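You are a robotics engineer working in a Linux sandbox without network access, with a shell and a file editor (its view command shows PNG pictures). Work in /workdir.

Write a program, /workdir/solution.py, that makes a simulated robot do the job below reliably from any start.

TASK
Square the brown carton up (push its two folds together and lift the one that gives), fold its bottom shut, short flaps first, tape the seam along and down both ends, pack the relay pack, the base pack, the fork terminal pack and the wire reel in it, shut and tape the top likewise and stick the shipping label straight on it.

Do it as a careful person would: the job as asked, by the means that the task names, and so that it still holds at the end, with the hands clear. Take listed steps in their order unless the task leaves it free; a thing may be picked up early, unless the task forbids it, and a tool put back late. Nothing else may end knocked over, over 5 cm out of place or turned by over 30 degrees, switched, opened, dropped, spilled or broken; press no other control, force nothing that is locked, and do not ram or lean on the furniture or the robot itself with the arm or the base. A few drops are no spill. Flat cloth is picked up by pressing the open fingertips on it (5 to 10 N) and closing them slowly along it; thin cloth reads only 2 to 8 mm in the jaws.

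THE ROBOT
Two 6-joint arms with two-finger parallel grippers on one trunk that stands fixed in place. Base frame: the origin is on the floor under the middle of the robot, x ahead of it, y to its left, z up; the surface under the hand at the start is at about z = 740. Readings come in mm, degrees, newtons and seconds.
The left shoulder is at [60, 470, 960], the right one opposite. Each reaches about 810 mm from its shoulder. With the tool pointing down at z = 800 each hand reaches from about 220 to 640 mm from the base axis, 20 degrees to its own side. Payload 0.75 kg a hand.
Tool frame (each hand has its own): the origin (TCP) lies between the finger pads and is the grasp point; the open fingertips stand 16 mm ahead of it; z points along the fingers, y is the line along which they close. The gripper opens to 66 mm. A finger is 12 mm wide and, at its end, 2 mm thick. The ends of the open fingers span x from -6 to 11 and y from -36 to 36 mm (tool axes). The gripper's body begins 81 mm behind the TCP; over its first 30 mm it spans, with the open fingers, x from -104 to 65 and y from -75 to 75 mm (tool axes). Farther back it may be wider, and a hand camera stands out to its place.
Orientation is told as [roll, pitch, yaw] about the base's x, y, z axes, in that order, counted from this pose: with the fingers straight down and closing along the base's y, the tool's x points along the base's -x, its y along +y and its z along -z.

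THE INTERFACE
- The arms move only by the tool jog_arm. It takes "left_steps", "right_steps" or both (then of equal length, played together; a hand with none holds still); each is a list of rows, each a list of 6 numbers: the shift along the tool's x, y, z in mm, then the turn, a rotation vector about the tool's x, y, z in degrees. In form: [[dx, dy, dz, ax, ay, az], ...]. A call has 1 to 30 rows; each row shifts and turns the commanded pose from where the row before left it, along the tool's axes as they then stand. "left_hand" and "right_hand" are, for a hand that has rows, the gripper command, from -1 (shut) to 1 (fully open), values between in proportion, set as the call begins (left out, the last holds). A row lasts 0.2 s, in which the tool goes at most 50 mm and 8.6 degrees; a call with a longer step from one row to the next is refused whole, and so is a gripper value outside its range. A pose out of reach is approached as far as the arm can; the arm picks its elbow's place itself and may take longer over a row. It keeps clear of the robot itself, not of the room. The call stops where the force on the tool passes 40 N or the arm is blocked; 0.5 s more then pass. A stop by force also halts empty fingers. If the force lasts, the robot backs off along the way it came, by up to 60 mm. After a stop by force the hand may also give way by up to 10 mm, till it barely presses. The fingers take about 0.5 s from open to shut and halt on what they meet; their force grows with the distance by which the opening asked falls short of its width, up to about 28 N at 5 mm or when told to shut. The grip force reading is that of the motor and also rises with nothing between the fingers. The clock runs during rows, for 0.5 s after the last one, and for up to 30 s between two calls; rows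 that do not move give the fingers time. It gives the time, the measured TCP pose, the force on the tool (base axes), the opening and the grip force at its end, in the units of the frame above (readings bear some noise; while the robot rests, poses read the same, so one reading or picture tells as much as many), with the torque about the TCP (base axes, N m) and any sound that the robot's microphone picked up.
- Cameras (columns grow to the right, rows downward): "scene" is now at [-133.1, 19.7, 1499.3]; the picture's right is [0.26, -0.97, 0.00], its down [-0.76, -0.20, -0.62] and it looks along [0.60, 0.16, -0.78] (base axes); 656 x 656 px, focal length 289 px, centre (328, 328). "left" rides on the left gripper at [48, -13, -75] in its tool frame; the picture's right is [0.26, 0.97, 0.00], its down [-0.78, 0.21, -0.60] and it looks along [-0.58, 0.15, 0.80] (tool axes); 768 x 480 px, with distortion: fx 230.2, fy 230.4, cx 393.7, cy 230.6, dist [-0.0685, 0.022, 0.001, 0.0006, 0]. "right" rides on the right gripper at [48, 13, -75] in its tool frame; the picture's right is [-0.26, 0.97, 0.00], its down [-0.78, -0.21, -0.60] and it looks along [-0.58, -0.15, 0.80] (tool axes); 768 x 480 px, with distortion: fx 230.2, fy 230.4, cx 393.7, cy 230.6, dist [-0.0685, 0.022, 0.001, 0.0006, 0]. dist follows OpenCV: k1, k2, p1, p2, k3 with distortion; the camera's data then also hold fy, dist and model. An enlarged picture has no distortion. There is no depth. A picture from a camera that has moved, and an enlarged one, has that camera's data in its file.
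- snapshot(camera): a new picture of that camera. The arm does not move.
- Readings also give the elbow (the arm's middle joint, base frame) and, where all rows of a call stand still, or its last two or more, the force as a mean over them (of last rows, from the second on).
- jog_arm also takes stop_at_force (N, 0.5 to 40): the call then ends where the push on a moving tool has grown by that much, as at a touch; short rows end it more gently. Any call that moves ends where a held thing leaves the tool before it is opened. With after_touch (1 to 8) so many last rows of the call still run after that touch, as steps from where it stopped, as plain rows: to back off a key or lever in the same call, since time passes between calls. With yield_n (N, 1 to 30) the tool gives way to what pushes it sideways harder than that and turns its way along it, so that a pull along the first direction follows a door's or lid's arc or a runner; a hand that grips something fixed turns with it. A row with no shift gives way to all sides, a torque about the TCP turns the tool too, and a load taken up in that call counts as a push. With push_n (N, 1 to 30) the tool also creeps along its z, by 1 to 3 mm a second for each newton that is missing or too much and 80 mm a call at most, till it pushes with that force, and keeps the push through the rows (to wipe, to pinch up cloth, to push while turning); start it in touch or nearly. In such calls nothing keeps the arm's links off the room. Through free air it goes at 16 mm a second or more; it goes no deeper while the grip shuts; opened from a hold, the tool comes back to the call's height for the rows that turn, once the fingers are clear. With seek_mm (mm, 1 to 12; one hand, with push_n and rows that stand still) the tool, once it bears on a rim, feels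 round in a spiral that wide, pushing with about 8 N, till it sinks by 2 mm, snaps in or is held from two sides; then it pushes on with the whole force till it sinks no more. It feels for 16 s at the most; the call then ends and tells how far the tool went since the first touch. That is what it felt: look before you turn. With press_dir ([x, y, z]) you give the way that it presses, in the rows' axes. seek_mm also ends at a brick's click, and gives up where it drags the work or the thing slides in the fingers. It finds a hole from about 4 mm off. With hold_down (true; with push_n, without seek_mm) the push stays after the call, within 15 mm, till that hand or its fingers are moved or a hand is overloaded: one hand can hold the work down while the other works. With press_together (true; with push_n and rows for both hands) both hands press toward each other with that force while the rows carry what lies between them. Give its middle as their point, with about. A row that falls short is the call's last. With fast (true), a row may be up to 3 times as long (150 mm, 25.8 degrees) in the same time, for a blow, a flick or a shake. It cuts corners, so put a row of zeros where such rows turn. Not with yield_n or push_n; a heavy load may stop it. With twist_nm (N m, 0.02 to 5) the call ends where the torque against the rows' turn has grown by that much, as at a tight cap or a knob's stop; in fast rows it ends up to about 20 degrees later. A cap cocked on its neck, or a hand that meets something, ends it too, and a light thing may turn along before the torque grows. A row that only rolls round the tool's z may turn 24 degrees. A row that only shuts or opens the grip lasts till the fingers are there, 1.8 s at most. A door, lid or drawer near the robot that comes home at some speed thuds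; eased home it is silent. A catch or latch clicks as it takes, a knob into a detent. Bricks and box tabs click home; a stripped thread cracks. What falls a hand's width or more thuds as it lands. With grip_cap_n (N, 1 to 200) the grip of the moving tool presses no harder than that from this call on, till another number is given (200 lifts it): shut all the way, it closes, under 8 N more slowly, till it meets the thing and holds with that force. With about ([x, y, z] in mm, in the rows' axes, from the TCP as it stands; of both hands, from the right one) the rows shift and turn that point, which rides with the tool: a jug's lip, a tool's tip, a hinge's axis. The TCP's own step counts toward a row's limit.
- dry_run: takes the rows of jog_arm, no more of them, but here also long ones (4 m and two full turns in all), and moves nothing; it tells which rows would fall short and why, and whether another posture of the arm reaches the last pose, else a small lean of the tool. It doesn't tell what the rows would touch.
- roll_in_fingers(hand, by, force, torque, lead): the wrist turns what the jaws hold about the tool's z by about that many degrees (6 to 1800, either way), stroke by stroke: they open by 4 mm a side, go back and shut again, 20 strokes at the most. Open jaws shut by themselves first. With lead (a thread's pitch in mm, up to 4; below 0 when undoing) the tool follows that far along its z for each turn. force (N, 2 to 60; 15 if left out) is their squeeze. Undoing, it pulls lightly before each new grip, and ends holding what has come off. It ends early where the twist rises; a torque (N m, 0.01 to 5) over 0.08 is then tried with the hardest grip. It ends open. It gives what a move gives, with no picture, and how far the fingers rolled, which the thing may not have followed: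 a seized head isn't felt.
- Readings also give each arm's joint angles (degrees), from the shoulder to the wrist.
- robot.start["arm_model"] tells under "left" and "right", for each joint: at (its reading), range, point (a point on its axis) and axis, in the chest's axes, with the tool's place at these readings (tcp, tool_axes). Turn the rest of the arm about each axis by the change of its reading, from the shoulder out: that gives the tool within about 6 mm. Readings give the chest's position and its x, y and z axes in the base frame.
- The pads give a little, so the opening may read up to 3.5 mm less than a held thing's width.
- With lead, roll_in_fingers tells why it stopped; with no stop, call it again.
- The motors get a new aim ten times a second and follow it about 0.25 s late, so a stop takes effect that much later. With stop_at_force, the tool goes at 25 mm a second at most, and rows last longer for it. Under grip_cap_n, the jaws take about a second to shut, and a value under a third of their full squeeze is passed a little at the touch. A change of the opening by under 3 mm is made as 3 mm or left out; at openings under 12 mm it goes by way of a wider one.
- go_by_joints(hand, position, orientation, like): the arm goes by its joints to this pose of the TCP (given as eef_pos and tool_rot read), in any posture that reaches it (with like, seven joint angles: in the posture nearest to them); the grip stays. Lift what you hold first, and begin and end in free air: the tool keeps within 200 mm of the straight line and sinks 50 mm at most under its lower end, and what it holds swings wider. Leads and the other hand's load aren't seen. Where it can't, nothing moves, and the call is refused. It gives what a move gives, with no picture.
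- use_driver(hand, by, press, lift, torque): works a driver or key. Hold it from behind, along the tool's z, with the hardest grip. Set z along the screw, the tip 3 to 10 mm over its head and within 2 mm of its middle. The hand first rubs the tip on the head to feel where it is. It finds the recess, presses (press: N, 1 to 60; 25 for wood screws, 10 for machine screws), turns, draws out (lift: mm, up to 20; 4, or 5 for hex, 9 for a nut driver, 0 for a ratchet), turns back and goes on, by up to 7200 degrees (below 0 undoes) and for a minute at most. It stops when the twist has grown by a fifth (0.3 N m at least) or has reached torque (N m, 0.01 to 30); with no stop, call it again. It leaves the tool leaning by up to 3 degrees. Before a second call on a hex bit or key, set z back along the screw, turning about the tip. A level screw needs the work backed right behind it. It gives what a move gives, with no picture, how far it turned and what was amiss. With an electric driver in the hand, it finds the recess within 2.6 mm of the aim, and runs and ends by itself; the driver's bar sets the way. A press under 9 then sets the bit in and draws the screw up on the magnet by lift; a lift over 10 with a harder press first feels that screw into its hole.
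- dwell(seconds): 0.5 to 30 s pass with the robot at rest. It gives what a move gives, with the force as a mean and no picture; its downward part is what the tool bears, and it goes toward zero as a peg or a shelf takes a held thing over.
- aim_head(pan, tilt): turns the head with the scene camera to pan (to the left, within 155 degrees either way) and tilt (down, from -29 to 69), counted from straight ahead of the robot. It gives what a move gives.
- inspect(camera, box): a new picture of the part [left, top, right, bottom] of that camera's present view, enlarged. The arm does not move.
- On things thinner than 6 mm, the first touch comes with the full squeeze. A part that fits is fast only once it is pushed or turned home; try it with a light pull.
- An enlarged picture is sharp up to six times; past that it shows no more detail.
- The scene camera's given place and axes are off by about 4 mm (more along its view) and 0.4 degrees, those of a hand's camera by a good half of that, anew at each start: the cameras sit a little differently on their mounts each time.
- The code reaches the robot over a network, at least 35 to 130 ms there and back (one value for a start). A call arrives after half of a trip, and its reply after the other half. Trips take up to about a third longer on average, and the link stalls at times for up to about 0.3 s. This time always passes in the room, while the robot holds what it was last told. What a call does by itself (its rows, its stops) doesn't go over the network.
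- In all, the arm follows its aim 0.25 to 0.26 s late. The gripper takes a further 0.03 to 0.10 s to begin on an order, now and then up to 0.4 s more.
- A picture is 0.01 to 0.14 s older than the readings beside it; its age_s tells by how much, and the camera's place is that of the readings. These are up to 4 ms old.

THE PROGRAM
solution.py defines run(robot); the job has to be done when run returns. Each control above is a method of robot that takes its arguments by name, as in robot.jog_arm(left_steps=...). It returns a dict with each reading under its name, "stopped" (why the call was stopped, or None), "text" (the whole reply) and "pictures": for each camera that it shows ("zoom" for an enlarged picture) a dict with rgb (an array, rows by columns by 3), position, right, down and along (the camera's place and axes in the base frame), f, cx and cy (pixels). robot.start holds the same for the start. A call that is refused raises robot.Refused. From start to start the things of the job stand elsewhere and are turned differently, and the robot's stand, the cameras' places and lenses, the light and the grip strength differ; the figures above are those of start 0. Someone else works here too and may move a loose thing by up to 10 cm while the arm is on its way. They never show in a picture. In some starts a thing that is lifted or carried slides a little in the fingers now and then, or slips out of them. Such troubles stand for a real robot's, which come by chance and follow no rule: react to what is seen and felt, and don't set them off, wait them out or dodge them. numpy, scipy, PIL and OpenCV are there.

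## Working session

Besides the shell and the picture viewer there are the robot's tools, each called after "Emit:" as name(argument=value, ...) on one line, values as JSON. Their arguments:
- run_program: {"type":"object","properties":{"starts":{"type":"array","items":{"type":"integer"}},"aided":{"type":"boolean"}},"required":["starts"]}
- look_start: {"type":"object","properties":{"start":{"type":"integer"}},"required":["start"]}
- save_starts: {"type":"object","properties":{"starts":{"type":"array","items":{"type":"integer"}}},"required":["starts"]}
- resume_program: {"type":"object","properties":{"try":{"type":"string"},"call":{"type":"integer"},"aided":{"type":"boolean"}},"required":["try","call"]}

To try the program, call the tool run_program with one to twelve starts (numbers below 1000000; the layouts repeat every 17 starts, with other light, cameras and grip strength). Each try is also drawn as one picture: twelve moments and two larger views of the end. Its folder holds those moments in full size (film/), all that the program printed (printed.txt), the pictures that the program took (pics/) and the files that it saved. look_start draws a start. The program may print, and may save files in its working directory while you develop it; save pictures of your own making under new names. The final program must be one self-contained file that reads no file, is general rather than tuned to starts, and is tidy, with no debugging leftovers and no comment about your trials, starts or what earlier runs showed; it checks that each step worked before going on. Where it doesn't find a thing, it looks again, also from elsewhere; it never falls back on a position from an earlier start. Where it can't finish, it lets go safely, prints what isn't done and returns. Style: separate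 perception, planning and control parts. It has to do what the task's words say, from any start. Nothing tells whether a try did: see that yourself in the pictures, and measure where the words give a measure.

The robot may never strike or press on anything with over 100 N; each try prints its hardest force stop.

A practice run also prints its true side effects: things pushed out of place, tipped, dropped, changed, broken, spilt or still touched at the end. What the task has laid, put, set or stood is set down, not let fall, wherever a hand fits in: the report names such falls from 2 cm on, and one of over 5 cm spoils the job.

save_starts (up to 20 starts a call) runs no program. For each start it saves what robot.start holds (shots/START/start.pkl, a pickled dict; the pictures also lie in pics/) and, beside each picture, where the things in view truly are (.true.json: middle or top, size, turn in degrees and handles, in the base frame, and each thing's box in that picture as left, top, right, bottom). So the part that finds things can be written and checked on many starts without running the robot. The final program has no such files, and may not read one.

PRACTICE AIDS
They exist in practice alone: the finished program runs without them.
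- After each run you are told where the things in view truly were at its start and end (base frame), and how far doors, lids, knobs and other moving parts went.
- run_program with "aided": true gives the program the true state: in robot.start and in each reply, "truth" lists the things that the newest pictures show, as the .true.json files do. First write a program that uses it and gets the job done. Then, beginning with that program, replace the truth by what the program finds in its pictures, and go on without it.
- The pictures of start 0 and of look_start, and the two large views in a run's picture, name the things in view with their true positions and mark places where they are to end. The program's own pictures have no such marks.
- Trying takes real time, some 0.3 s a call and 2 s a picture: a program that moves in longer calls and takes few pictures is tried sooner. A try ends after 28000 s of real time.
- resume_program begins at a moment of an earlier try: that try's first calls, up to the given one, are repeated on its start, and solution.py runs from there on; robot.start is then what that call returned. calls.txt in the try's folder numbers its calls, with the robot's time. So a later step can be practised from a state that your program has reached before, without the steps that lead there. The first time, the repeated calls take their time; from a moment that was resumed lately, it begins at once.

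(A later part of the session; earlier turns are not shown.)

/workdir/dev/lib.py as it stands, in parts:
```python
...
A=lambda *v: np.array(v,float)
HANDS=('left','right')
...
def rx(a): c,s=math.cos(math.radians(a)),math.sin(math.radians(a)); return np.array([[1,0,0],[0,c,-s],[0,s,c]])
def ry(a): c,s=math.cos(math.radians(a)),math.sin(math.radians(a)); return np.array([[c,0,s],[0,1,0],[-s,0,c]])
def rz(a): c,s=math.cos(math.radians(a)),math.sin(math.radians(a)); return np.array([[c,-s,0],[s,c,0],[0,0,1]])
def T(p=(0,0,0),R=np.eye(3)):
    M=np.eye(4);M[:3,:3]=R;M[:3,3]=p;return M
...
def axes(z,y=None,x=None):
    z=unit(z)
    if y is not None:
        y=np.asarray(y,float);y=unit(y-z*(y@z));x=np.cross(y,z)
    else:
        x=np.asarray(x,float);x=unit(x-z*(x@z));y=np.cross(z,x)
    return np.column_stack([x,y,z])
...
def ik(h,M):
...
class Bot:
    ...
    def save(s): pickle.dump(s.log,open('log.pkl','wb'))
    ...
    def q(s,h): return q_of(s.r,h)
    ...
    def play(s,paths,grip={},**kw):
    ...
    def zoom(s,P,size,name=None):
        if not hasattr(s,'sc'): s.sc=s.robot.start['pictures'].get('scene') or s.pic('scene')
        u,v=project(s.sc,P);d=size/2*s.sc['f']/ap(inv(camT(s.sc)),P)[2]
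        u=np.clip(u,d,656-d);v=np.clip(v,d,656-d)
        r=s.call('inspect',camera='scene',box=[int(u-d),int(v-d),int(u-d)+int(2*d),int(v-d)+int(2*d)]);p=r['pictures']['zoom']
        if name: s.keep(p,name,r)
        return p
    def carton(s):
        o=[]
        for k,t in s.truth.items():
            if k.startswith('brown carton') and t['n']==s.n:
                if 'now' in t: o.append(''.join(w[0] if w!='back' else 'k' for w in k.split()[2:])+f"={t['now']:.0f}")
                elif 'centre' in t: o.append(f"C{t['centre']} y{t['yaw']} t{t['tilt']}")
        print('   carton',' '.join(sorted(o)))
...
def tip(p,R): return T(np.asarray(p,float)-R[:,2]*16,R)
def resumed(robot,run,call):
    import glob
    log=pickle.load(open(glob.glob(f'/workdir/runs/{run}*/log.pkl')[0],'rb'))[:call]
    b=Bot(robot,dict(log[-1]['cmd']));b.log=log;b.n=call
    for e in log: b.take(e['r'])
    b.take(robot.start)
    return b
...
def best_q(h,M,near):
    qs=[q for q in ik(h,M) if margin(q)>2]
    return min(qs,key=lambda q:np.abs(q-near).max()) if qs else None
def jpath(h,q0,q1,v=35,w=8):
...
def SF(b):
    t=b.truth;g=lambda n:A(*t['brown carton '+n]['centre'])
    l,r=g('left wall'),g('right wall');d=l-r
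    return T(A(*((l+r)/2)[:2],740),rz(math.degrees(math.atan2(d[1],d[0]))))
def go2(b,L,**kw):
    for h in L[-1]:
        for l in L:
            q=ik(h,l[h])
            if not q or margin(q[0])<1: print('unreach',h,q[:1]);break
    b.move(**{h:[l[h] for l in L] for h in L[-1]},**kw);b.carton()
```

```bash
cd /workdir; ls; ls dev runs | head -100; cat dev/lib.py
```

```text
dev
pics
runs
shots
solution.py
start0
v
dev:
__pycache__
fit0.py
fit1.py
g1.py
g2.py
k.py
lib.py
m.py
t.py
tp.py

runs:
002_start16
003_start16
004_start15
005_start15
006_start10
007_start10
007_start3
008_start10
009_start10
010_start10
011_start10
012_start3
013_start10
014_start10
015_start10
016_start10
017_start10
018_start15
019_start10
020_start10
021_start10
022_start10
023_start10
024_start10
025_start10
026_start10
027_start10
028_start10
029_start10
030_start10
031_start10
032_start10
033_start10
034_start10
035_start10
036_start10
037_start10
038_start10
039_start10
040_start10
041_start10
042_start10
043_start10
044_start10
045_start10
046_start10
047_start10
048_start10
049_start10
050_start10
051_start10
import numpy as np, pickle, time, math, cv2
from scipy.spatial.transform import Rotation as Ro
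from PIL import Image
np.set_printoptions(precision=1,suppress=True,linewidth=180)
A=lambda *v: np.array(v,float)
HANDS=('left','right')
SH={'left':A(60,470,960),'right':A(60,-470,960)}
SG={'left':A(-1,1,1,-1,1,-1),'right':A(1,1,1,1,1,1)}
LO=A(-175,-104,2,-175,-105,-175);HI=A(175,70,178,175,126,175)
DOWN=np.diag([-1.,1,-1])
X,Y,Z=np.eye(3)
def unit(v): v=np.asarray(v,float); return v/np.linalg.norm(v)
def rv(v): return cv2.Rodrigues(np.radians(np.asarray(v,float)))[0]
def logr(R): return np.degrees(Ro.from_matrix(R).as_rotvec())
def rx(a): c,s=math.cos(math.radians(a)),math.sin(math.radians(a)); return np.array([[1,0,0],[0,c,-s],[0,s,c]])
def ry(a): c,s=math.cos(math.radians(a)),math.sin(math.radians(a)); return np.array([[c,0,s],[0,1,0],[-s,0,c]])
def rz(a): c,s=math.cos(math.radians(a)),math.sin(math.radians(a)); return np.array([[c,-s,0],[s,c,0],[0,0,1]])
def T(p=(0,0,0),R=np.eye(3)):
    M=np.eye(4);M[:3,:3]=R;M[:3,3]=p;return M
def inv(M): return T(-M[:3,:3].T@M[:3,3],M[:3,:3].T)
def ap(M,P): return np.asarray(P,float)@M[:3,:3].T+M[:3,3]
def axes(z,y=None,x=None):
    z=unit(z)
    if y is not None:
        y=np.asarray(y,float);y=unit(y-z*(y@z));x=np.cross(y,z)
    else:
        x=np.asarray(x,float);x=unit(x-z*(x@z));y=np.cross(z,x)
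    return np.column_stack([x,y,z])
def fk(h,q,all=False):
    q=np.asarray(q)*SG[h]
    R1=rz(q[0])@ry(q[1]);e=SH[h]+R1@A(59.55,0,300)
    R2=R1@ry(q[2]);w=e+R2@A(0,0,300)
    R=R2@rz(q[3])@ry(q[4])@rz(q[5])
    M=T(w+R@A(0,0,199.8),R)
    return (M,e,w) if all else M
def wrap(a): return (a+180)%360-180
def ik(h,M):
    w=M[:3,3]-M[:3,2]*199.8-SH[h]
    q0=math.degrees(math.atan2(w[1],w[0]));r=math.hypot(w[0],w[1]);d=math.hypot(r,w[2])
    L1=math.hypot(59.55,300);off=math.degrees(math.atan2(59.55,300))
    c=(d*d-L1*L1-300*300)/(2*L1*300)
    if abs(c)>1: return []
    b=math.acos(c)
    q1=math.degrees(math.atan2(r,w[2])-math.atan2(300*math.sin(b),L1+300*c))-off
    q2=math.degrees(b)+off
    W=(rz(q0)@ry(q1+q2)).T@M[:3,:3]
    out=[]
    for s in (1,-1):
        q4=s*math.degrees(math.acos(np.clip(W[2,2],-1,1)))
        q3=math.degrees(math.atan2(s*W[1,2],s*W[0,2]));q5=math.degrees(math.atan2(s*W[2,1],-s*W[2,0]))
        out.append(A(q0,q1,q2,q3,q4,q5)*SG[h])
    return out
def margin(q): return min((q-LO).min(),(HI-q).min())
def interp(M0,M1,t):
    return T(M0[:3,3]*(1-t)+M1[:3,3]*t,M0[:3,:3]@rv(logr(M0[:3,:3].T@M1[:3,:3])*t))
def rpy(M): return Ro.from_matrix(M[:3,:3]@DOWN).as_euler('xyz',degrees=True)
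def pose_of(r,h): return T(r[h+'_eef_pos'],Ro.from_euler('xyz',r[h+'_tool_rot'],degrees=True).as_matrix()@DOWN)
def q_of(r,h): return np.delete(np.array(r[h+'_joint angles'],float),2)
def camT(p): 
    R=np.column_stack([p['right'],p['down'],p['along']]);u,_,v=np.linalg.svd(R);return T(p['position'],u@v)
def project(p,P,C=None):
    Q=ap(inv(camT(p) if C is None else C),P);x=Q[...,0]/Q[...,2];y=Q[...,1]/Q[...,2]
    if 'dist' in p:
        k1,k2,p1,p2,k3=p['dist'];r2=x*x+y*y;g=1+k1*r2+k2*r2*r2+k3*r2**3
        x,y=x*g+2*p1*x*y+p2*(r2+2*x*x),y*g+p1*(r2+2*y*y)+2*p2*x*y
    return np.stack([x*p['f']+p['cx'],y*p.get('fy',p['f'])+p['cy']],-1)
def rays(p,uv,C=None):
    uv=np.asarray(uv,float).reshape(-1,1,2)
    K=np.array([[p['f'],0,p['cx']],[0,p.get('fy',p['f']),p['cy']],[0,0,1]])
    n=cv2.undistortPointsIter(uv,K,np.array(p.get('dist',np.zeros(5)),float),None,None,(3,30,1e-6)).reshape(-1,2)
    C=camT(p) if C is None else C
    d=np.c_[n,np.ones(len(n))]@C[:3,:3].T
    return C[:3,3],d/np.linalg.norm(d,axis=1,keepdims=True)
def onplane(p,uv,z,C=None):
    o,d=rays(p,uv,C);return o+d*((z-o[2])/d[:,2])[:,None]

class Bot:
    def __init__(s,robot,cmd=None):
        s.robot=robot;s.r=robot.start;s.log=[];s.truth={};s.n=0;s.t0=time.time()
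        s.cmd=cmd or {h:pose_of(s.r,h) for h in HANDS}
        s.take(s.r)
    def take(s,r):
        if 'left_eef_pos' in r: s.r=r
        for t in r.get('truth',[]) or []: s.truth[t['name']]=dict(t,n=s.n)
    def call(s,name,**kw):
        r=getattr(s.robot,name)(**kw);s.n+=1;s.take(r)
        s.log.append(dict(name=name,kw=kw,r={k:v for k,v in r.items() if k!='pictures'},cmd={h:m.copy() for h,m in s.cmd.items()}))
        return r
    def save(s): pickle.dump(s.log,open('log.pkl','wb'))
    def at(s,h): return pose_of(s.r,h)
    def q(s,h): return q_of(s.r,h)
    def f(s,h): return np.array(s.r[h+'_wrist_force'])
    def show(s,tag='',hands=HANDS):
        for h in hands:
            M=s.at(h);C=s.cmd[h]
            print(f"#{s.n} {tag} t{s.r['clock']:.0f} {h[0]} p{M[:3,3]} e{M[:3,3]-C[:3,3]} re{logr(M[:3,:3]@C[:3,:3].T)} F{s.f(h)} o{s.r[h+'_opening']}")
    def play(s,paths,grip={},**kw):
        import re
        n=max(len(p) for p in paths.values());i=0;bad=0
        while i<n:
            a=dict(kw)
            for h,p in paths.items():
                rows=[]
                for j in range(i,min(n,i+30)):
                    M=p[min(j,len(p)-1)];D=inv(s.cmd[h])@M;s.cmd[h]=M
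                    rows.append([float(v) for v in np.r_[D[:3,3],logr(D[:3,:3])]])
                a[h+'_steps']=rows
                if h in grip: a[h+'_hand']=float(np.clip(grip[h]/33-1,-1,1))
            r=s.call('jog_arm',**a)
            extra=[l for l in r['text'].split('\n') if not l.startswith(('left_','right_','chest','head','clock','stops so far','left joints','right joints'))]
            if extra: print('  !',s.n,extra)
            m=re.search(r'(left|right) hand out of reach.*?row (\d+)',r['text'])
            if r['stopped']:
                for h in HANDS: s.cmd[h]=s.at(h)
                s.log[-1]['cmd']={h:m.copy() for h,m in s.cmd.items()}
                break
            if m:
                i+=int(m[2]);bad+=1
                for h,p in paths.items(): s.cmd[h]=p[min(i-1,len(p)-1)]
                h=m[1]
                try: goj(s,h,s.cmd[h])
                except Exception as e: print('goj',e);goj(s,h,s.at(h));break
                if bad>2: break
            else: i+=30
        return r
    def move(s,left=None,right=None,v=25,w=7,grip={},tag=None,wait=0,**kw):
        g={h:(m if isinstance(m,list) else [m]) for h,m in (('left',left),('right',right)) if m is not None}
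        for h in grip: g.setdefault(h,[s.cmd[h]])
        paths={h:[] for h in g};cur={h:s.cmd[h] for h in g}
        for k in range(max(map(len,g.values()))):
            nx={h:g[h][min(k,len(g[h])-1)] for h in g}
            n=max(1,*[math.ceil(max(np.linalg.norm(nx[h][:3,3]-cur[h][:3,3])/v,np.linalg.norm(logr(cur[h][:3,:3].T@nx[h][:3,:3]))/w)-1e-6) for h in g])
            for h in g: paths[h]+=[interp(cur[h],nx[h],(j+1)/n) for j in range(n)]
            cur=nx
        for h in g: paths[h]+=[cur[h]]*wait
        r=s.play(paths,grip,**kw)
        if tag is not None: s.show(tag,list(g))
        return r
    def pic(s,cam,name=None):
        r=s.call('snapshot',camera=cam);p=r['pictures'][cam]
        if name: s.keep(p,name,r)
        return p
    def keep(s,p,name,r):
        Image.fromarray(p['rgb']).save(name+'.png');pickle.dump(dict({k:v for k,v in p.items() if k!='rgb'},truth=r.get('truth'),r={k:v for k,v in s.r.items() if k!='pictures'}),open(name+'.pkl','wb'))
    def zoom(s,P,size,name=None):
        if not hasattr(s,'sc'): s.sc=s.robot.start['pictures'].get('scene') or s.pic('scene')
        u,v=project(s.sc,P);d=size/2*s.sc['f']/ap(inv(camT(s.sc)),P)[2]
        u=np.clip(u,d,656-d);v=np.clip(v,d,656-d)
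        r=s.call('inspect',camera='scene',box=[int(u-d),int(v-d),int(u-d)+int(2*d),int(v-d)+int(2*d)]);p=r['pictures']['zoom']
        if name: s.keep(p,name,r)
        return p
    def carton(s):
        o=[]
        for k,t in s.truth.items():
            if k.startswith('brown carton') and t['n']==s.n:
                if 'now' in t: o.append(''.join(w[0] if w!='back' else 'k' for w in k.split()[2:])+f"={t['now']:.0f}")
                elif 'centre' in t: o.append(f"C{t['centre']} y{t['yaw']} t{t['tilt']}")
        print('   carton',' '.join(sorted(o)))
def load(path):
    p=pickle.load(open(path+'.pkl','rb'));p['rgb']=np.array(Image.open(path+'.png').convert('RGB'));return p
def tip(p,R): return T(np.asarray(p,float)-R[:,2]*16,R)
def resumed(robot,run,call):
    import glob
    log=pickle.load(open(glob.glob(f'/workdir/runs/{run}*/log.pkl')[0],'rb'))[:call]
    b=Bot(robot,dict(log[-1]['cmd']));b.log=log;b.n=call
    for e in log: b.take(e['r'])
    b.take(robot.start)
    return b
cs=lambda a:(math.cos(math.radians(a)),math.sin(math.radians(a)))
def _cam(s):
    R=np.column_stack([(.26*s,.97,0),(-.78,.21*s,-.6),(-.58,.15*s,.8)]);u,_,v=np.linalg.svd(R);return T((48,-13*s,-75),u@v)
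CAM={'left':_cam(1),'right':_cam(-1)}
HANDPTS=np.array([(0,36,16),(0,-36,16),(35,75,-81),(35,-75,-81),(-35,75,-81),(-35,-75,-81),(-104,22,-90),(-104,-22,-90),(-104,22,-135),(-104,-22,-135),(65,0,-81),(0,0,-240)],float)
def best_q(h,M,near):
    qs=[q for q in ik(h,M) if margin(q)>2]
    return min(qs,key=lambda q:np.abs(q-near).max()) if qs else None
def jpath(h,q0,q1,v=35,w=8):
    n=1
    while True:
        P=[fk(h,q0+(q1-q0)*i/n) for i in range(n+1)]
        D=[inv(a)@b for a,b in zip(P,P[1:])]
        k=max(max(np.linalg.norm(d[:3,3])/v,np.linalg.norm(logr(d[:3,:3]))/w) for d in D)
        k=max(k,np.abs(q1-q0).max()/n/12)
        if k<=1: return P[1:]
        n=max(n+1,int(n*k))
def CF(b):
    t=b.truth['brown carton inside'];R=rz(t['yaw']+90);return T(A(*t['top'][:2],740)+R@A(44.5,0,0),R)
ROLLER=A(141.5,-52,0)
def gunpose(P,d,phi):
    c,s=cs(phi);d=unit(d);u=-Z*c+d*s;v=-Z*s-d*c;R=np.column_stack([u,v,np.cross(u,v)]);return T(P-R@ROLLER,R)
def hzoom(b,h,P,size,name):
    p=b.pic(h);u,v=project(p,P);d=max(20,size/2*p['f']/ap(inv(camT(p)),P)[2])
    u=np.clip(u,d,768-d);v=np.clip(v,d,480-d)
    r=b.call('inspect',camera=h,box=[int(u-d),int(v-d),int(u-d)+int(2*d),int(v-d)+int(2*d)]);p=r['pictures']['zoom']
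    b.keep(p,name,r);return p
def goj(b,h,M,q=None):
    q=best_q(h,M,b.q(h)) if q is None else q
    r=b.call('go_by_joints',hand=h,position=[float(v) for v in M[:3,3]],orientation=[float(v) for v in rpy(M)],like=[float(v) for v in np.insert(q,2,0)]);b.cmd[h]=M
    b.log[-1]['cmd']={h:m.copy() for h,m in b.cmd.items()}
def SF(b):
    t=b.truth;g=lambda n:A(*t['brown carton '+n]['centre'])
    l,r=g('left wall'),g('right wall');d=l-r
    return T(A(*((l+r)/2)[:2],740),rz(math.degrees(math.atan2(d[1],d[0]))))
def go2(b,L,**kw):
    for h in L[-1]:
        for l in L:
            q=ik(h,l[h])
            if not q or margin(q[0])<1: print('unreach',h,q[:1]);break
    b.move(**{h:[l[h] for l in L] for h in L[-1]},**kw);b.carton()
```

```bash
cd /workdir; cat dev/tp.py; cat solution.py; cat dev/m.py
```

```text
from lib import *
def setup(b):
    S=SF(b);d=S[:3,0];H=T((-54.9,-16.5,-15.7),rv((10,-29.2,-4.9))@DOWN)
    def g(x,z,phi,y=0):
        q=ik('right',gunpose(ap(S,(x,y,z)),d,phi)@H)[0]
        return fk('right',q-A(0,1.3,1.2,0,0,0))
    def st(tag):
        t=b.truth['red tape gun'];G=b.at('right')@inv(H);L=inv(S)@G;fl=[b.truth[f'brown carton {n} bottom flap']['now'] for n in ('front','back')]
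        c=ap(inv(S),t['centre']);v=c-ap(inv(S),t['handles'][0]);ph=math.degrees(math.atan2(v[0],-v[2]))+10.5
        print(b.n,tag,'rol',ap(L,ROLLER),'true x',round(c[0]+141.5*cs(ph)[1]+52*cs(ph)[0]),'phi',round(math.degrees(math.atan2(L[0,0],-L[2,0]))),round(ph),'w',100*L[[0,2],2],'F',np.round(b.f('right')@S[:3,:3]),'M',round(float(np.array(b.r['right_moment'])@S[:3,1]),2),'o',b.r['right_opening'],'S',ap(inv(S),SF(b)[:3,3])[:2],min(fl))
    def L(y,z,t,x=15): return S@tip((x,y,z),axes((0,cs(t)[0],-cs(t)[1]),x=(0,0,-1)))
    def flip(M,n=14):
        M0=b.cmd['right'];q0=best_q('right',M0,b.q('right'));q1=ik('right',M)[1 if q0[4]>0 else 0];r=ap(inv(H),ROLLER);P=[]
        for t in np.linspace(0,1,n+1)[1:]:
            q=q0+(q1-q0)*t;want=ap(M0,r)*(1-t)+ap(M,r)*t
            for _ in range(5):
                f=lambda q:ap(fk('right',q),r);J=np.column_stack([(f(q+np.eye(6)[i]*.1)-f(q))*10 for i in range(3)]);q[:3]+=np.linalg.solve(J,want-f(q))
            P.append(fk('right',q))
        b.play({'right':P});print(b.q('right'),q1)
    return S,g,st,L,flip
import sys; sys.path.insert(0,'/workdir/dev')
from tp import *
def run(robot):
    b=resumed(robot,'046',148)
    try:
        go=lambda L,**kw:go2(b,L,**kw)
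        t=[t for e in b.log[:92] for t in e['r'].get('truth',[]) if t['name']=='red tape gun'][-1];G=T(t['centre'],rz(t['yaw']));print(t['centre'],t['yaw'])
        H0=T((-50,-17,-10),DOWN)
        b.play({'right':jpath('right',best_q('right',b.cmd['right'],b.q('right')),ik('right',G@T((0,0,220))@H0)[0])})
        b.move(right=G@T((0,0,130))@H0,v=15);b.move(right=G@H0,v=6,tag='down');print(b.truth['red tape gun'])
        b.move(grip={'right':50},wait=3);b.move(right=G@T((-50,0,220))@H0);print(b.truth['red tape gun'])
        b.move(left=T((0,20,80))@b.cmd['left']);b.pic('scene');S=SF(b);print(b.n)
        def two(K,y,roll=0): return {h:K@tip((0,s*y,0),ry(roll)@axes((0,-s,0),x=(0,0,-1))) for h,s in (('left',-1),('right',1))}
        K=S@T((0,0,128))
        for a in (-135,-90,-45,0,45,90,135): print(a,[np.round(ik(h,m)[0]).astype(int).tolist() for h,m in two(K,78,a).items()])
    finally: b.save()
import sys,glob,os
from PIL import Image,ImageDraw
# usage: m.py run cols width pattern...
run=sorted(glob.glob(f'/workdir/runs/{sys.argv[1]}*'))[-1] if sys.argv[1]!='-' else sorted(glob.glob('/workdir/runs/*'))[-1]
cols=int(sys.argv[2]);w=int(sys.argv[3])
fs=[f for p in sys.argv[4:] for f in sorted(glob.glob(f'{run}/{p}.png'))]
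ims=[Image.open(f).convert('RGB') for f in fs];ims=[i.resize((w,int(i.height*w/i.width)),Image.LANCZOS) for i in ims]
rows=[ims[i:i+cols] for i in range(0,len(ims),cols)];H=[max(i.height for i in r) for r in rows]
W=Image.new('RGB',(cols*w,sum(H)));d=ImageDraw.Draw(W)
for k,(f,i) in enumerate(zip(fs,ims)):
    xy=((k%cols)*w,sum(H[:k//cols]));W.paste(i,xy);d.text((xy[0]+3,xy[1]+2),os.path.basename(f)[:-4],fill=(255,255,0),stroke_width=1,stroke_fill=(0,0,0))
W.save('/workdir/v/a.png');print(run,W.size)
```

View /workdir/start0/pics/000_scene.png

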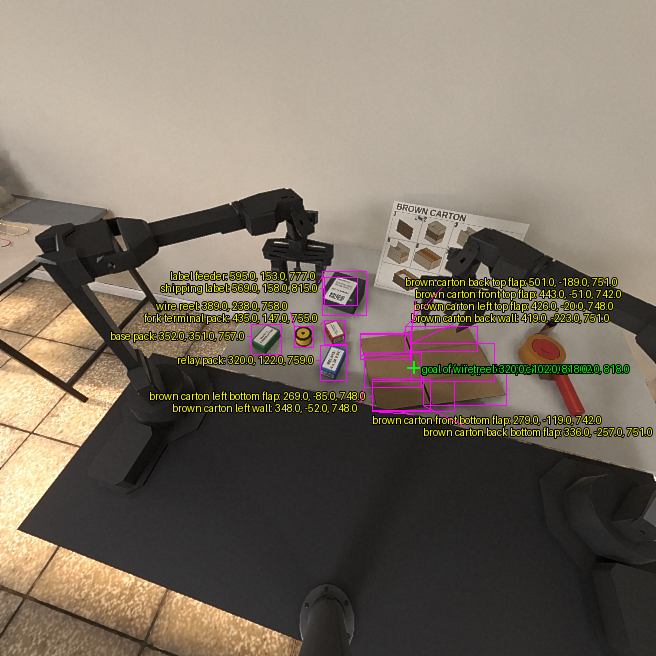

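```bash
cd /workdir; for r in 006 008 018 022 023 027 029 033 034; do echo "=== $r"; cat runs/${r}_*/solution.py | head -60; done
```

```text
=== 006
import sys; sys.path.insert(0,'/workdir/dev')
from lib import *
def run(robot):
    b=Bot(robot)
    try:
        def CF():
            t=b.truth['brown carton inside'];R=rz(t['yaw']+90);return T(A(*t['top'][:2],740)+R@A(44.5,0,0),R)
        # sweep relay pack aside (experiment only), drag carton
        C=CF()
        RR=axes((0,.3,-.95),x=(0,0,-1))
        b.move(right=[C@tip((0,-75,100),RR),C@tip((0,-75,10),RR)],tag='on')
        b.move(right=C@tip((0,-75,-2),RR),v=4,tag='press')
        D=T((410,0,740))
        b.move(right=D@tip((0,-75,-2),RR),v=5,tag='drag');b.carton()
        b.move(right=D@tip((0,-200,200),RR),left=[tip((403,100,900),DOWN@rz(90)),tip((403,110,762),DOWN@rz(90))],grip={'left':40})
        b.move(left=[tip((403,300,762),DOWN@rz(90)),tip((403,280,850),DOWN@rz(90))],v=15)
        b.pic('scene','s0');C=CF()
        RL=axes((0,-.7,-.7),x=(0,0,-1))
        RR=axes((0,.5,-.86),x=(0,0,-1))
        b.move(left=[C@tip((0,130,100),RL),C@tip((0,130,5),RL)],right=[C@tip((0,-280,100),RR),C@tip((0,-280,8),RR)],grip={'left':40,'right':40},v=15,tag='above')
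        b.move(left=[C@tip((0,125,0),RL),C@tip((0,103,0),RL)],right=[C@tip((0,-275,0),RR),C@tip((0,-251,0),RR)],v=4,tag='in')
        b.move(right=[C@tip((0,-110-(150-8*max(0,1-a/60))*cs(a)[0],-3+(150-8*max(0,1-a/60))*cs(a)[1]),RR) for a in range(5,66,10)],v=6,tag='up');b.carton()
        b.move(right=C@tip((0,-280,120),RR),left=C@tip((-100,150,100),RL),v=10);b.pic('scene','s1');b.carton();C=CF()
        RP=axes((.62,-.35,-.7),y=(0,1,0))@rz(0)
        RP=axes((.65,-.3,-.65),x=(0,0,-1))
        print(ik('left',C@tip((-115,-30,0),RP)))
        b.move(left=[C@tip((-170,100,100),RP),C@tip((-170,-30,80),RP),C@tip((-112,-30,20),RP)],v=15)
        b.move(left=C@tip((-112,-30,0),RP),right=[C@tip((0,-290,20),RR)],v=6,tag='pin');b.zoom(A(400,0,800),600,'b0')
    finally: b.save()
=== 008
import sys; sys.path.insert(0,'/workdir/dev')
from lib import *
def run(robot):
    b=resumed(robot,'006',8)
    try:
        C=CF(b)
        RL=axes((0,-.7,-.7),x=(0,0,-1))
        RR=axes((0,.5,-.86),x=(0,0,-1))
        b.move(right=C@tip((0,-225,3),RR),v=4,tag='in');C=CF(b)
        rr=lambda a:150-30*max(0,1-a/70)
        b.move(right=[C@tip((0,-110-rr(a)*cs(a)[0],3+rr(a)*cs(a)[1]),RR) for a in range(5,76,10)],v=6,tag='up');b.carton()
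        b.move(right=C@tip((0,-300,120),RR),v=10);b.pic('scene');b.carton();C=CF(b)
        def V(a,r): return C@tip((0,-110-r*cs(a)[0],3+r*cs(a)[1]),axes((0,cs(15+a*.4)[0],-cs(15+a*.4)[1]),x=(-1,0,0)))
        for top in (120,135,150,165):
            a0=180-b.truth['brown carton back wall']['now'];C=CF(b)
            b.move(right=[V(a0,190),V(a0,148)],grip={'right':26},v=12)
            b.move(right=[V(a,143) for a in np.linspace(a0,max(a0,75),5)],v=10,tag='75');b.carton()
            if top==120: b.move(left=T((0,120,150))@b.cmd['left'])
            for t in (100,top):
                b.move(right=[V(a,143) for a in np.linspace(max(a0,75) if t==100 else 100,t,5)],v=10,tag='over');b.carton()
            b.zoom(A(400,0,800),600,f'b{top}')
            b.move(right=[V(a,160) for a in np.linspace(top,50,8)]+[V(50,220)],v=15,tag='back');b.carton()
    finally: b.save()
=== 018
import sys; sys.path.insert(0,'/workdir/dev')
from lib import *
def run(robot):
    b=Bot(robot)
    try:
        C=CF(b)
        RL=axes((0,-.5,-.86),x=(0,0,-1))
        def RR(t): return axes((0,cs(t)[0],-cs(t)[1]),x=(-1,0,0))
        def V(a,r,t): return C@tip((0,-110-r*cs(a)[0],3+r*cs(a)[1]),RR(t))
        b.move(left=C@tip((0,118,120),RL),right=C@tip((0,-275,120),RR(45)),grip={'left':50,'right':18},tag='pre')
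        b.move(left=C@tip((0,118,0),RL),right=C@tip((0,-275,7),RR(45)),v=12,tag='down')
        b.zoom(A(400,-250,780),480,'a0')
        b.move(right=C@tip((0,-222,8),RR(45)),v=5,tag='in');b.carton();C=CF(b)
        b.zoom(A(400,-250,780),480,'a1')
        rr=lambda a:150-20-15*max(0,1-a/50)
        b.move(right=[V(a,rr(a),45) for a in range(5,31,5)],v=6,tag='up');b.carton()
        b.zoom(A(400,-250,780),480,'a2')
        b.move(right=[V(a,rr(a),45) for a in range(35,71,5)],v=6,tag='up');b.carton()
        b.zoom(A(400,-250,780),480,'a3')
        b.move(left=[C@tip((0,135,40),RL),C@tip((0,240,200),RL)],v=15);b.carton()
        for top in (90,110,135):
            b.move(right=[V(a,rr(a),45+(a-70)*.35) for a in range(top-20,top+1,5)],v=6,tag='over');b.carton()
        b.zoom(A(400,-150,780),480,'a4')
        b.move(right=[V(a,160,45+(a-70)*.35) for a in range(130,59,-10)]+[V(60,220,45)],v=10,tag='back');b.carton()
        b.zoom(A(400,-150,780),480,'a5');b.carton()
    finally: b.save()
=== 022
import sys; sys.path.insert(0,'/workdir/dev')
from lib import *
def run(robot):
    b=resumed(robot,'009',34)
    try:
        C=CF(b);K=C@T((0,-13,77))
        def two(K,back,tilt,lean=0):
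            return {h:K@T((-100,s*111,0),rx(lean)@ry(tilt-90)@DOWN)@T((0,0,-back)) for h,s in (('left',1),('right',-1))}
        go=lambda L,**kw:go2(b,L,**kw)
        for h in HANDS: goj(b,h,T((0,0,150))@b.at(h))
        for h in HANDS: M=two(T((0,0,120))@K,60,40,10)[h];goj(b,h,M,ik(h,M)[0])
        go([two(T((0,0,10))@K,50,25,10)],grip={'left':45,'right':45},v=12)
        go([two(K,0,25,10)],v=8);b.move(grip={'left':0,'right':0},wait=3)
        go([two(T((410,-20,870),ry(25)),0,25,5),two(T((370,-30,905),ry(60)),0,25),two(T((350,-30,890),ry(90)),0,25)],v=10,w=5)
        go([two(T((350,-30,862),ry(90)),0,25)],v=6,tag='down')
        b.move(grip={'left':40,'right':40},wait=3);go([two(T((350,-30,862),ry(90)),60,10)]);b.zoom(A(370,-30,880),450,'a0');b.carton()
        S=SF(b);print(S[:3,3],rpy(T(R=S[:3,:3]@DOWN)))
        def sh(a,r,tilt):
            return {h:S@tip((s*(110-r*cs(a)[1]),0,172+r*cs(a)[0]),axes((-s*cs(tilt)[0],0,-cs(tilt)[1]),x=(0,0,-1))) for h,s in (('left',1),('right',-1))}
        go([sh(-20,120,45),sh(-35,55,40)],grip={'left':0,'right':0})
        go([sh(a,45,40+a*.1) for a in range(0,91,15)],v=8,tag='90');b.zoom(A(370,-30,880),450,'a1')
        go([sh(a,45,50) for a in (105,120)],v=6,tag='120')
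        go([sh(a,45,55) for a in (135,150)],v=6,tag='150');b.zoom(A(370,-30,880),450,'a2')
        go([sh(a,45,50) for a in (110,60,0)]+[sh(-45,120,45)],v=12);b.zoom(A(370,-30,880),450,'a3');b.carton()
    finally: b.save()
=== 023
import sys; sys.path.insert(0,'/workdir/dev')
from lib import *
def run(robot):
    b=resumed(robot,'022',43)
    try:
        def two(K,back,tilt,lean=0):
            return {h:K@T((-100,s*111,0),rx(lean)@ry(tilt-90)@DOWN)@T((0,0,-back)) for h,s in (('left',1),('right',-1))}
        go=lambda L,**kw:go2(b,L,**kw)
        b.move(grip={'left':40,'right':40},wait=3,tag='open');go([two(T((350,-30,862),ry(90)),85,5)],tag='up');b.zoom(A(370,-30,880),450,'a0');b.carton()
        S=SF(b);print(S[:3,3],rpy(T(R=S[:3,:3]@DOWN)))
        def sh(a,r,tilt):
            return {h:S@tip((s*(110-r*cs(a)[1]),0,172+r*cs(a)[0]),axes((-s*cs(tilt)[0],0,-cs(tilt)[1]),x=(0,0,-1))) for h,s in (('left',1),('right',-1))}
        go([sh(-20,140,45),sh(-35,55,40)],grip={'left':0,'right':0},tag='pre')
        go([sh(a,45,40+a*.1) for a in range(0,91,15)],v=8,tag='90');b.zoom(A(370,-30,880),450,'a1')
        go([sh(a,45,50) for a in (105,120)],v=6,tag='120')
        go([sh(a,45,55) for a in (135,150)],v=6,tag='150');b.zoom(A(370,-30,880),450,'a2')
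        go([sh(a,45,50) for a in (110,60,0)]+[sh(-45,120,45)],v=12);b.zoom(A(370,-30,880),450,'a3');b.carton()
    finally: b.save()
=== 027
import sys; sys.path.insert(0,'/workdir/dev')
from lib import *
def run(robot):
    b=resumed(robot,'023',57)
    try:
        def go(L,**kw):
            b.move(**{h:[l[h] for l in L] for h in L[-1]},**kw);print([b.truth[f'brown carton {h} bottom flap']['now'] for h in HANDS],b.truth['brown carton']['centre'])
        S=SF(b)
        def sh(x,z):
            return {h:S@tip((s*(111-x),-18,172+z),axes((-s*.14,-.26,-.96),x=(0,1,0))) for h,s in (('left',1),('right',-1))}
        go([{h:T((0,0,60))@b.cmd[h] for h in HANDS},sh(30,130),sh(30,15)]);
        for x,z in ((28,-10),(26,-25),(18,-28),(10,-28)):
            go([sh(x,z)],v=4,tag=f'{x} {z}')
        b.zoom(A(370,-30,880),450,'a0')
        go([sh(25,-20),sh(30,110)],v=10);b.zoom(A(370,-30,880),450,'a1');b.carton();print(b.n)
    finally: b.save()
=== 029
import sys; sys.path.insert(0,'/workdir/dev')
from lib import *
def run(robot):
    b=resumed(robot,'027',60)
    try:
        go=lambda L,**kw:go2(b,L,**kw)
        S=SF(b)
        b.call('dwell',seconds=12);b.carton()
        go([{h:T((0,0,135))@b.cmd[h] for h in HANDS}])
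        for i in range(2): b.call('dwell',seconds=15);b.carton()
        def pin(S,up):
            return {'left':S@T((50,-76,236+up),axes((-.5,0,-.86),x=(1,0,0))),'right':S@T((-50,76,236+up),axes((.1,0,-1),x=(-1,0,0)))}
        go([pin(S,60),pin(S,0)],grip={'left':45,'right':45},v=15)
        b.move(grip={'left':0,'right':0},wait=3)
        S1=T((385,-50,740),rz(155))
        go([pin(S,35)]+[pin(interp(S,S1,t),35) for t in np.linspace(0,1,8)[1:]]+[pin(S1,3)],v=10,w=5)
        b.move(grip={'left':40,'right':40},wait=3);go([pin(S1,70)]);b.zoom(A(385,-50,880),450,'a0');S=SF(b);print(b.n)
        def R(s,t): return axes((0,-s*cs(t)[0],-cs(t)[1]),x=(0,0,-1))
        def lg(a,r,t): return {h:S@tip((15,s*(79-r*cs(a)[1]),184+r*cs(a)[0]),R(s,t)) for h,s in (('left',-1),('right',1))}
        go([lg(-25,150,45),lg(-30,65,30)],grip={'right':30,'left':55})
        go([lg(a,50,30+a*.1) for a in (0,20,40,60)],v=8,tag='60')
        go([lg(a,45,30+a*.1) for a in (75,90)],v=8,tag='90');b.zoom(A(385,-50,880),450,'a1')
        go([{'right':S@tip((15,45,172),R(1,40)),'left':S@tip((15,-25,196),R(-1,30))},{'right':S@tip((15,45,172),R(1,40)),'left':S@tip((15,14,196),R(-1,22))}],v=6,tag='over');b.zoom(A(385,-50,880),450,'a2')
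        go([{'left':S@tip((15,14,168),R(-1,22))}],v=6,tag='press')
        go([{'right':S@tip((15,80,260),R(1,40))}]);b.zoom(A(385,-50,880),450,'a3');b.carton()
        b.move(right=T((350,-420,1050),DOWN));b.pic('right')
        t=b.truth['red tape gun'];G=T(t['centre'],rz(t['yaw']))
        H0=T((-46,-17,-8),DOWN);H=T((-46,-17,-8),ry(-39)@DOWN)
        b.move(right=[G@T((0,0,90))@H0,G@H0],grip={'right':55},v=15)
        b.move(grip={'right':0},wait=6,grip_cap_n=14)
        b.move(right=G@T((0,0,220))@H0,v=10)
        b.move(grip={'right':0},wait=3,grip_cap_n=200);print(b.n)
    finally: b.save()
=== 033
import sys; sys.path.insert(0,'/workdir/dev')
from lib import *
def run(robot):
    b=resumed(robot,'029',71)
    try:
        go=lambda L,**kw:go2(b,L,**kw)
        S=SF(b);sg={'left':-1,'right':1};print(S[:3,3])
        def P(h,y,z,t): s=sg[h];return {h:S@tip((15,s*y,z),axes((0,-s*cs(t)[0],-cs(t)[1]),x=(0,0,-1)))}
        def lg(h,a,r,t): return P(h,79-r*cs(a)[1],186+r*cs(a)[0],t)
        def N(y,z,t):
            R=axes((0,-cs(t)[0],-cs(t)[1]),x=(1,0,0));return {'right':S@tip(A(15,y,z)+34*A(0,cs(t)[1],-cs(t)[0]),R)}
        def ng(a,r,t): return N(79-r*cs(a)[1],184+r*cs(a)[0],t)
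        go([lg('left',-25,150,45)|ng(-25,130,70),P('left',100,195,25)|ng(-25,70,55),P('left',76,195,25)|ng(-2,52,50)],grip={'right':66,'left':55})
        go([ng(a,50+a*.1,50+a*.2)|P('left',np.interp(a,(0,20,45,90),(76,60,62,76)),195,25) for a in (0,10,20,30,45,60,75,90)],v=8,tag='r90')
        go([N(14,166,68)|P('left',100,200,25),N(14,164,68)|lg('left',-20,75,25),N(14,164,68)|lg('left',-2,64,25)],v=12,tag='swap');b.zoom(A(385,-50,880),450,'a0')
        for aa in ((0,10),(20,),(30,),(45,),(60,75,90)): go([lg('left',a,64-a*.15,25+a*.15)|N(np.interp(a,(0,30,50,90),(14,2,2,12)),164,68) for a in aa],v=8,tag=f'{aa[-1]}')
        b.zoom(A(385,-50,880),450,'a1');print(b.n)
    finally: b.save()
=== 034
import sys; sys.path.insert(0,'/workdir/dev')
from lib import *
def run(robot):
    b=resumed(robot,'033',83)
    try:
        go=lambda L,**kw:go2(b,L,**kw)
        S=SF(b);sg={'left':-1,'right':1};print(S[:3,3])
        def L(y,z,t,x=15): return {'left':S@tip((x,y,z),axes((0,cs(t)[0],-cs(t)[1]),x=(0,0,-1)))}
        go([L(-15,186,22),L(14,186,18)],v=6,tag='over')
        go([L(14,166,18)],v=6,tag='press')
        go([{'right':T((-10,-30,90))@b.cmd['right']}]);b.zoom(A(385,-50,880),450,'a0')
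        b.move(right=T((350,-420,1050),DOWN));b.pic('right')
        t=b.truth['red tape gun'];G=T(t['centre'],rz(t['yaw']))
        H0=T((-46,-17,-8),DOWN);H=T((-46,-17,-8),ry(-39)@DOWN)
        b.move(right=[G@T((0,0,90))@H0,G@H0],grip={'right':55},v=15)
        b.move(grip={'right':0},wait=6,grip_cap_n=14)
        b.move(right=G@T((0,0,260))@H0,v=10)
        b.move(grip={'right':0},wait=3,grip_cap_n=200);print(b.n)
        d=S[:3,0]
        for x,z in ((-150,120),(-122,120),(-122,188),(0,188),(122,188),(122,120)):
            print(x,z,[(phi,round(margin(q[0])) if (q:=ik('right',gunpose(ap(S,(x,0,z)),d,phi)@H)) else None) for phi in (-60,-40,-20,0,20,40,60,80)])
        M=gunpose(ap(S,(-100,120,260)),d,0)@H
        b.play({'right':jpath('right',b.q('right'),ik('right',M)[0])});b.show('up');b.zoom(A(385,-100,980),700,'a1');b.carton();print(b.n,b.truth['red tape gun'])
    finally: b.save()
```

```bash
cd /workdir; cat > solution.py <<'E'
import sys; sys.path.insert(0,'/workdir/dev')
from tp import *
def run(robot):
    b=resumed(robot,'051',156)
    try:
        go=lambda L,**kw:go2(b,L,**kw)
        S=SF(b)
        def two(K,y,roll=0,t=0): return {h:K@tip((0,s*y,0),rx(s*t)@ry(roll)@axes((0,-s,0),x=(0,0,-1))) for h,s in (('left',-1),('right',1))}
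        K=S@T((0,0,120))
        pre=two(K@T((0,0,130)),150,-15,35)
        b.play({h:jpath(h,best_q(h,b.cmd[h],b.q(h)),ik(h,pre[h])[0]) for h in HANDS},grip={'left':66,'right':66})
        go([two(K@T((0,0,8)),115,-15)],v=15,tag='pre');b.zoom(A(400,-60,880),600,'a0')
        go([two(K@T((0,0,8)),58,-15)],v=5,tag='sq');b.zoom(A(400,-60,880),600,'a1')
        K2=T((400,-40,740+235),rz(170))
        go([two(K@T((0,0,50)),58,-15),two(K2,58,-15)],v=10,tag='up');b.zoom(A(400,-60,880),600,'a2')
        go([two(K2,58,-15-a) for a in (45,90)],v=10,tag='90');b.zoom(A(400,-60,880),600,'a3')
        go([two(K2,58,-15-a) for a in (135,180)],v=10,tag='180');b.zoom(A(400,-60,880),600,'a4')
        K3=T((400,-40,740+66),rz(170))
        go([two(K3@T((0,0,60)),58,-195,5),two(K3,58,-195,15)],v=8,tag='down');b.zoom(A(400,-60,880),600,'a5')
        go([two(K3,100,-195,15),two(K3@T((0,0,150)),170,-195,35)],v=10,tag='off');b.zoom(A(400,-60,880),600,'a6');b.carton();print(b.n)
    finally: b.save()
E
```

```text
(no output)
```

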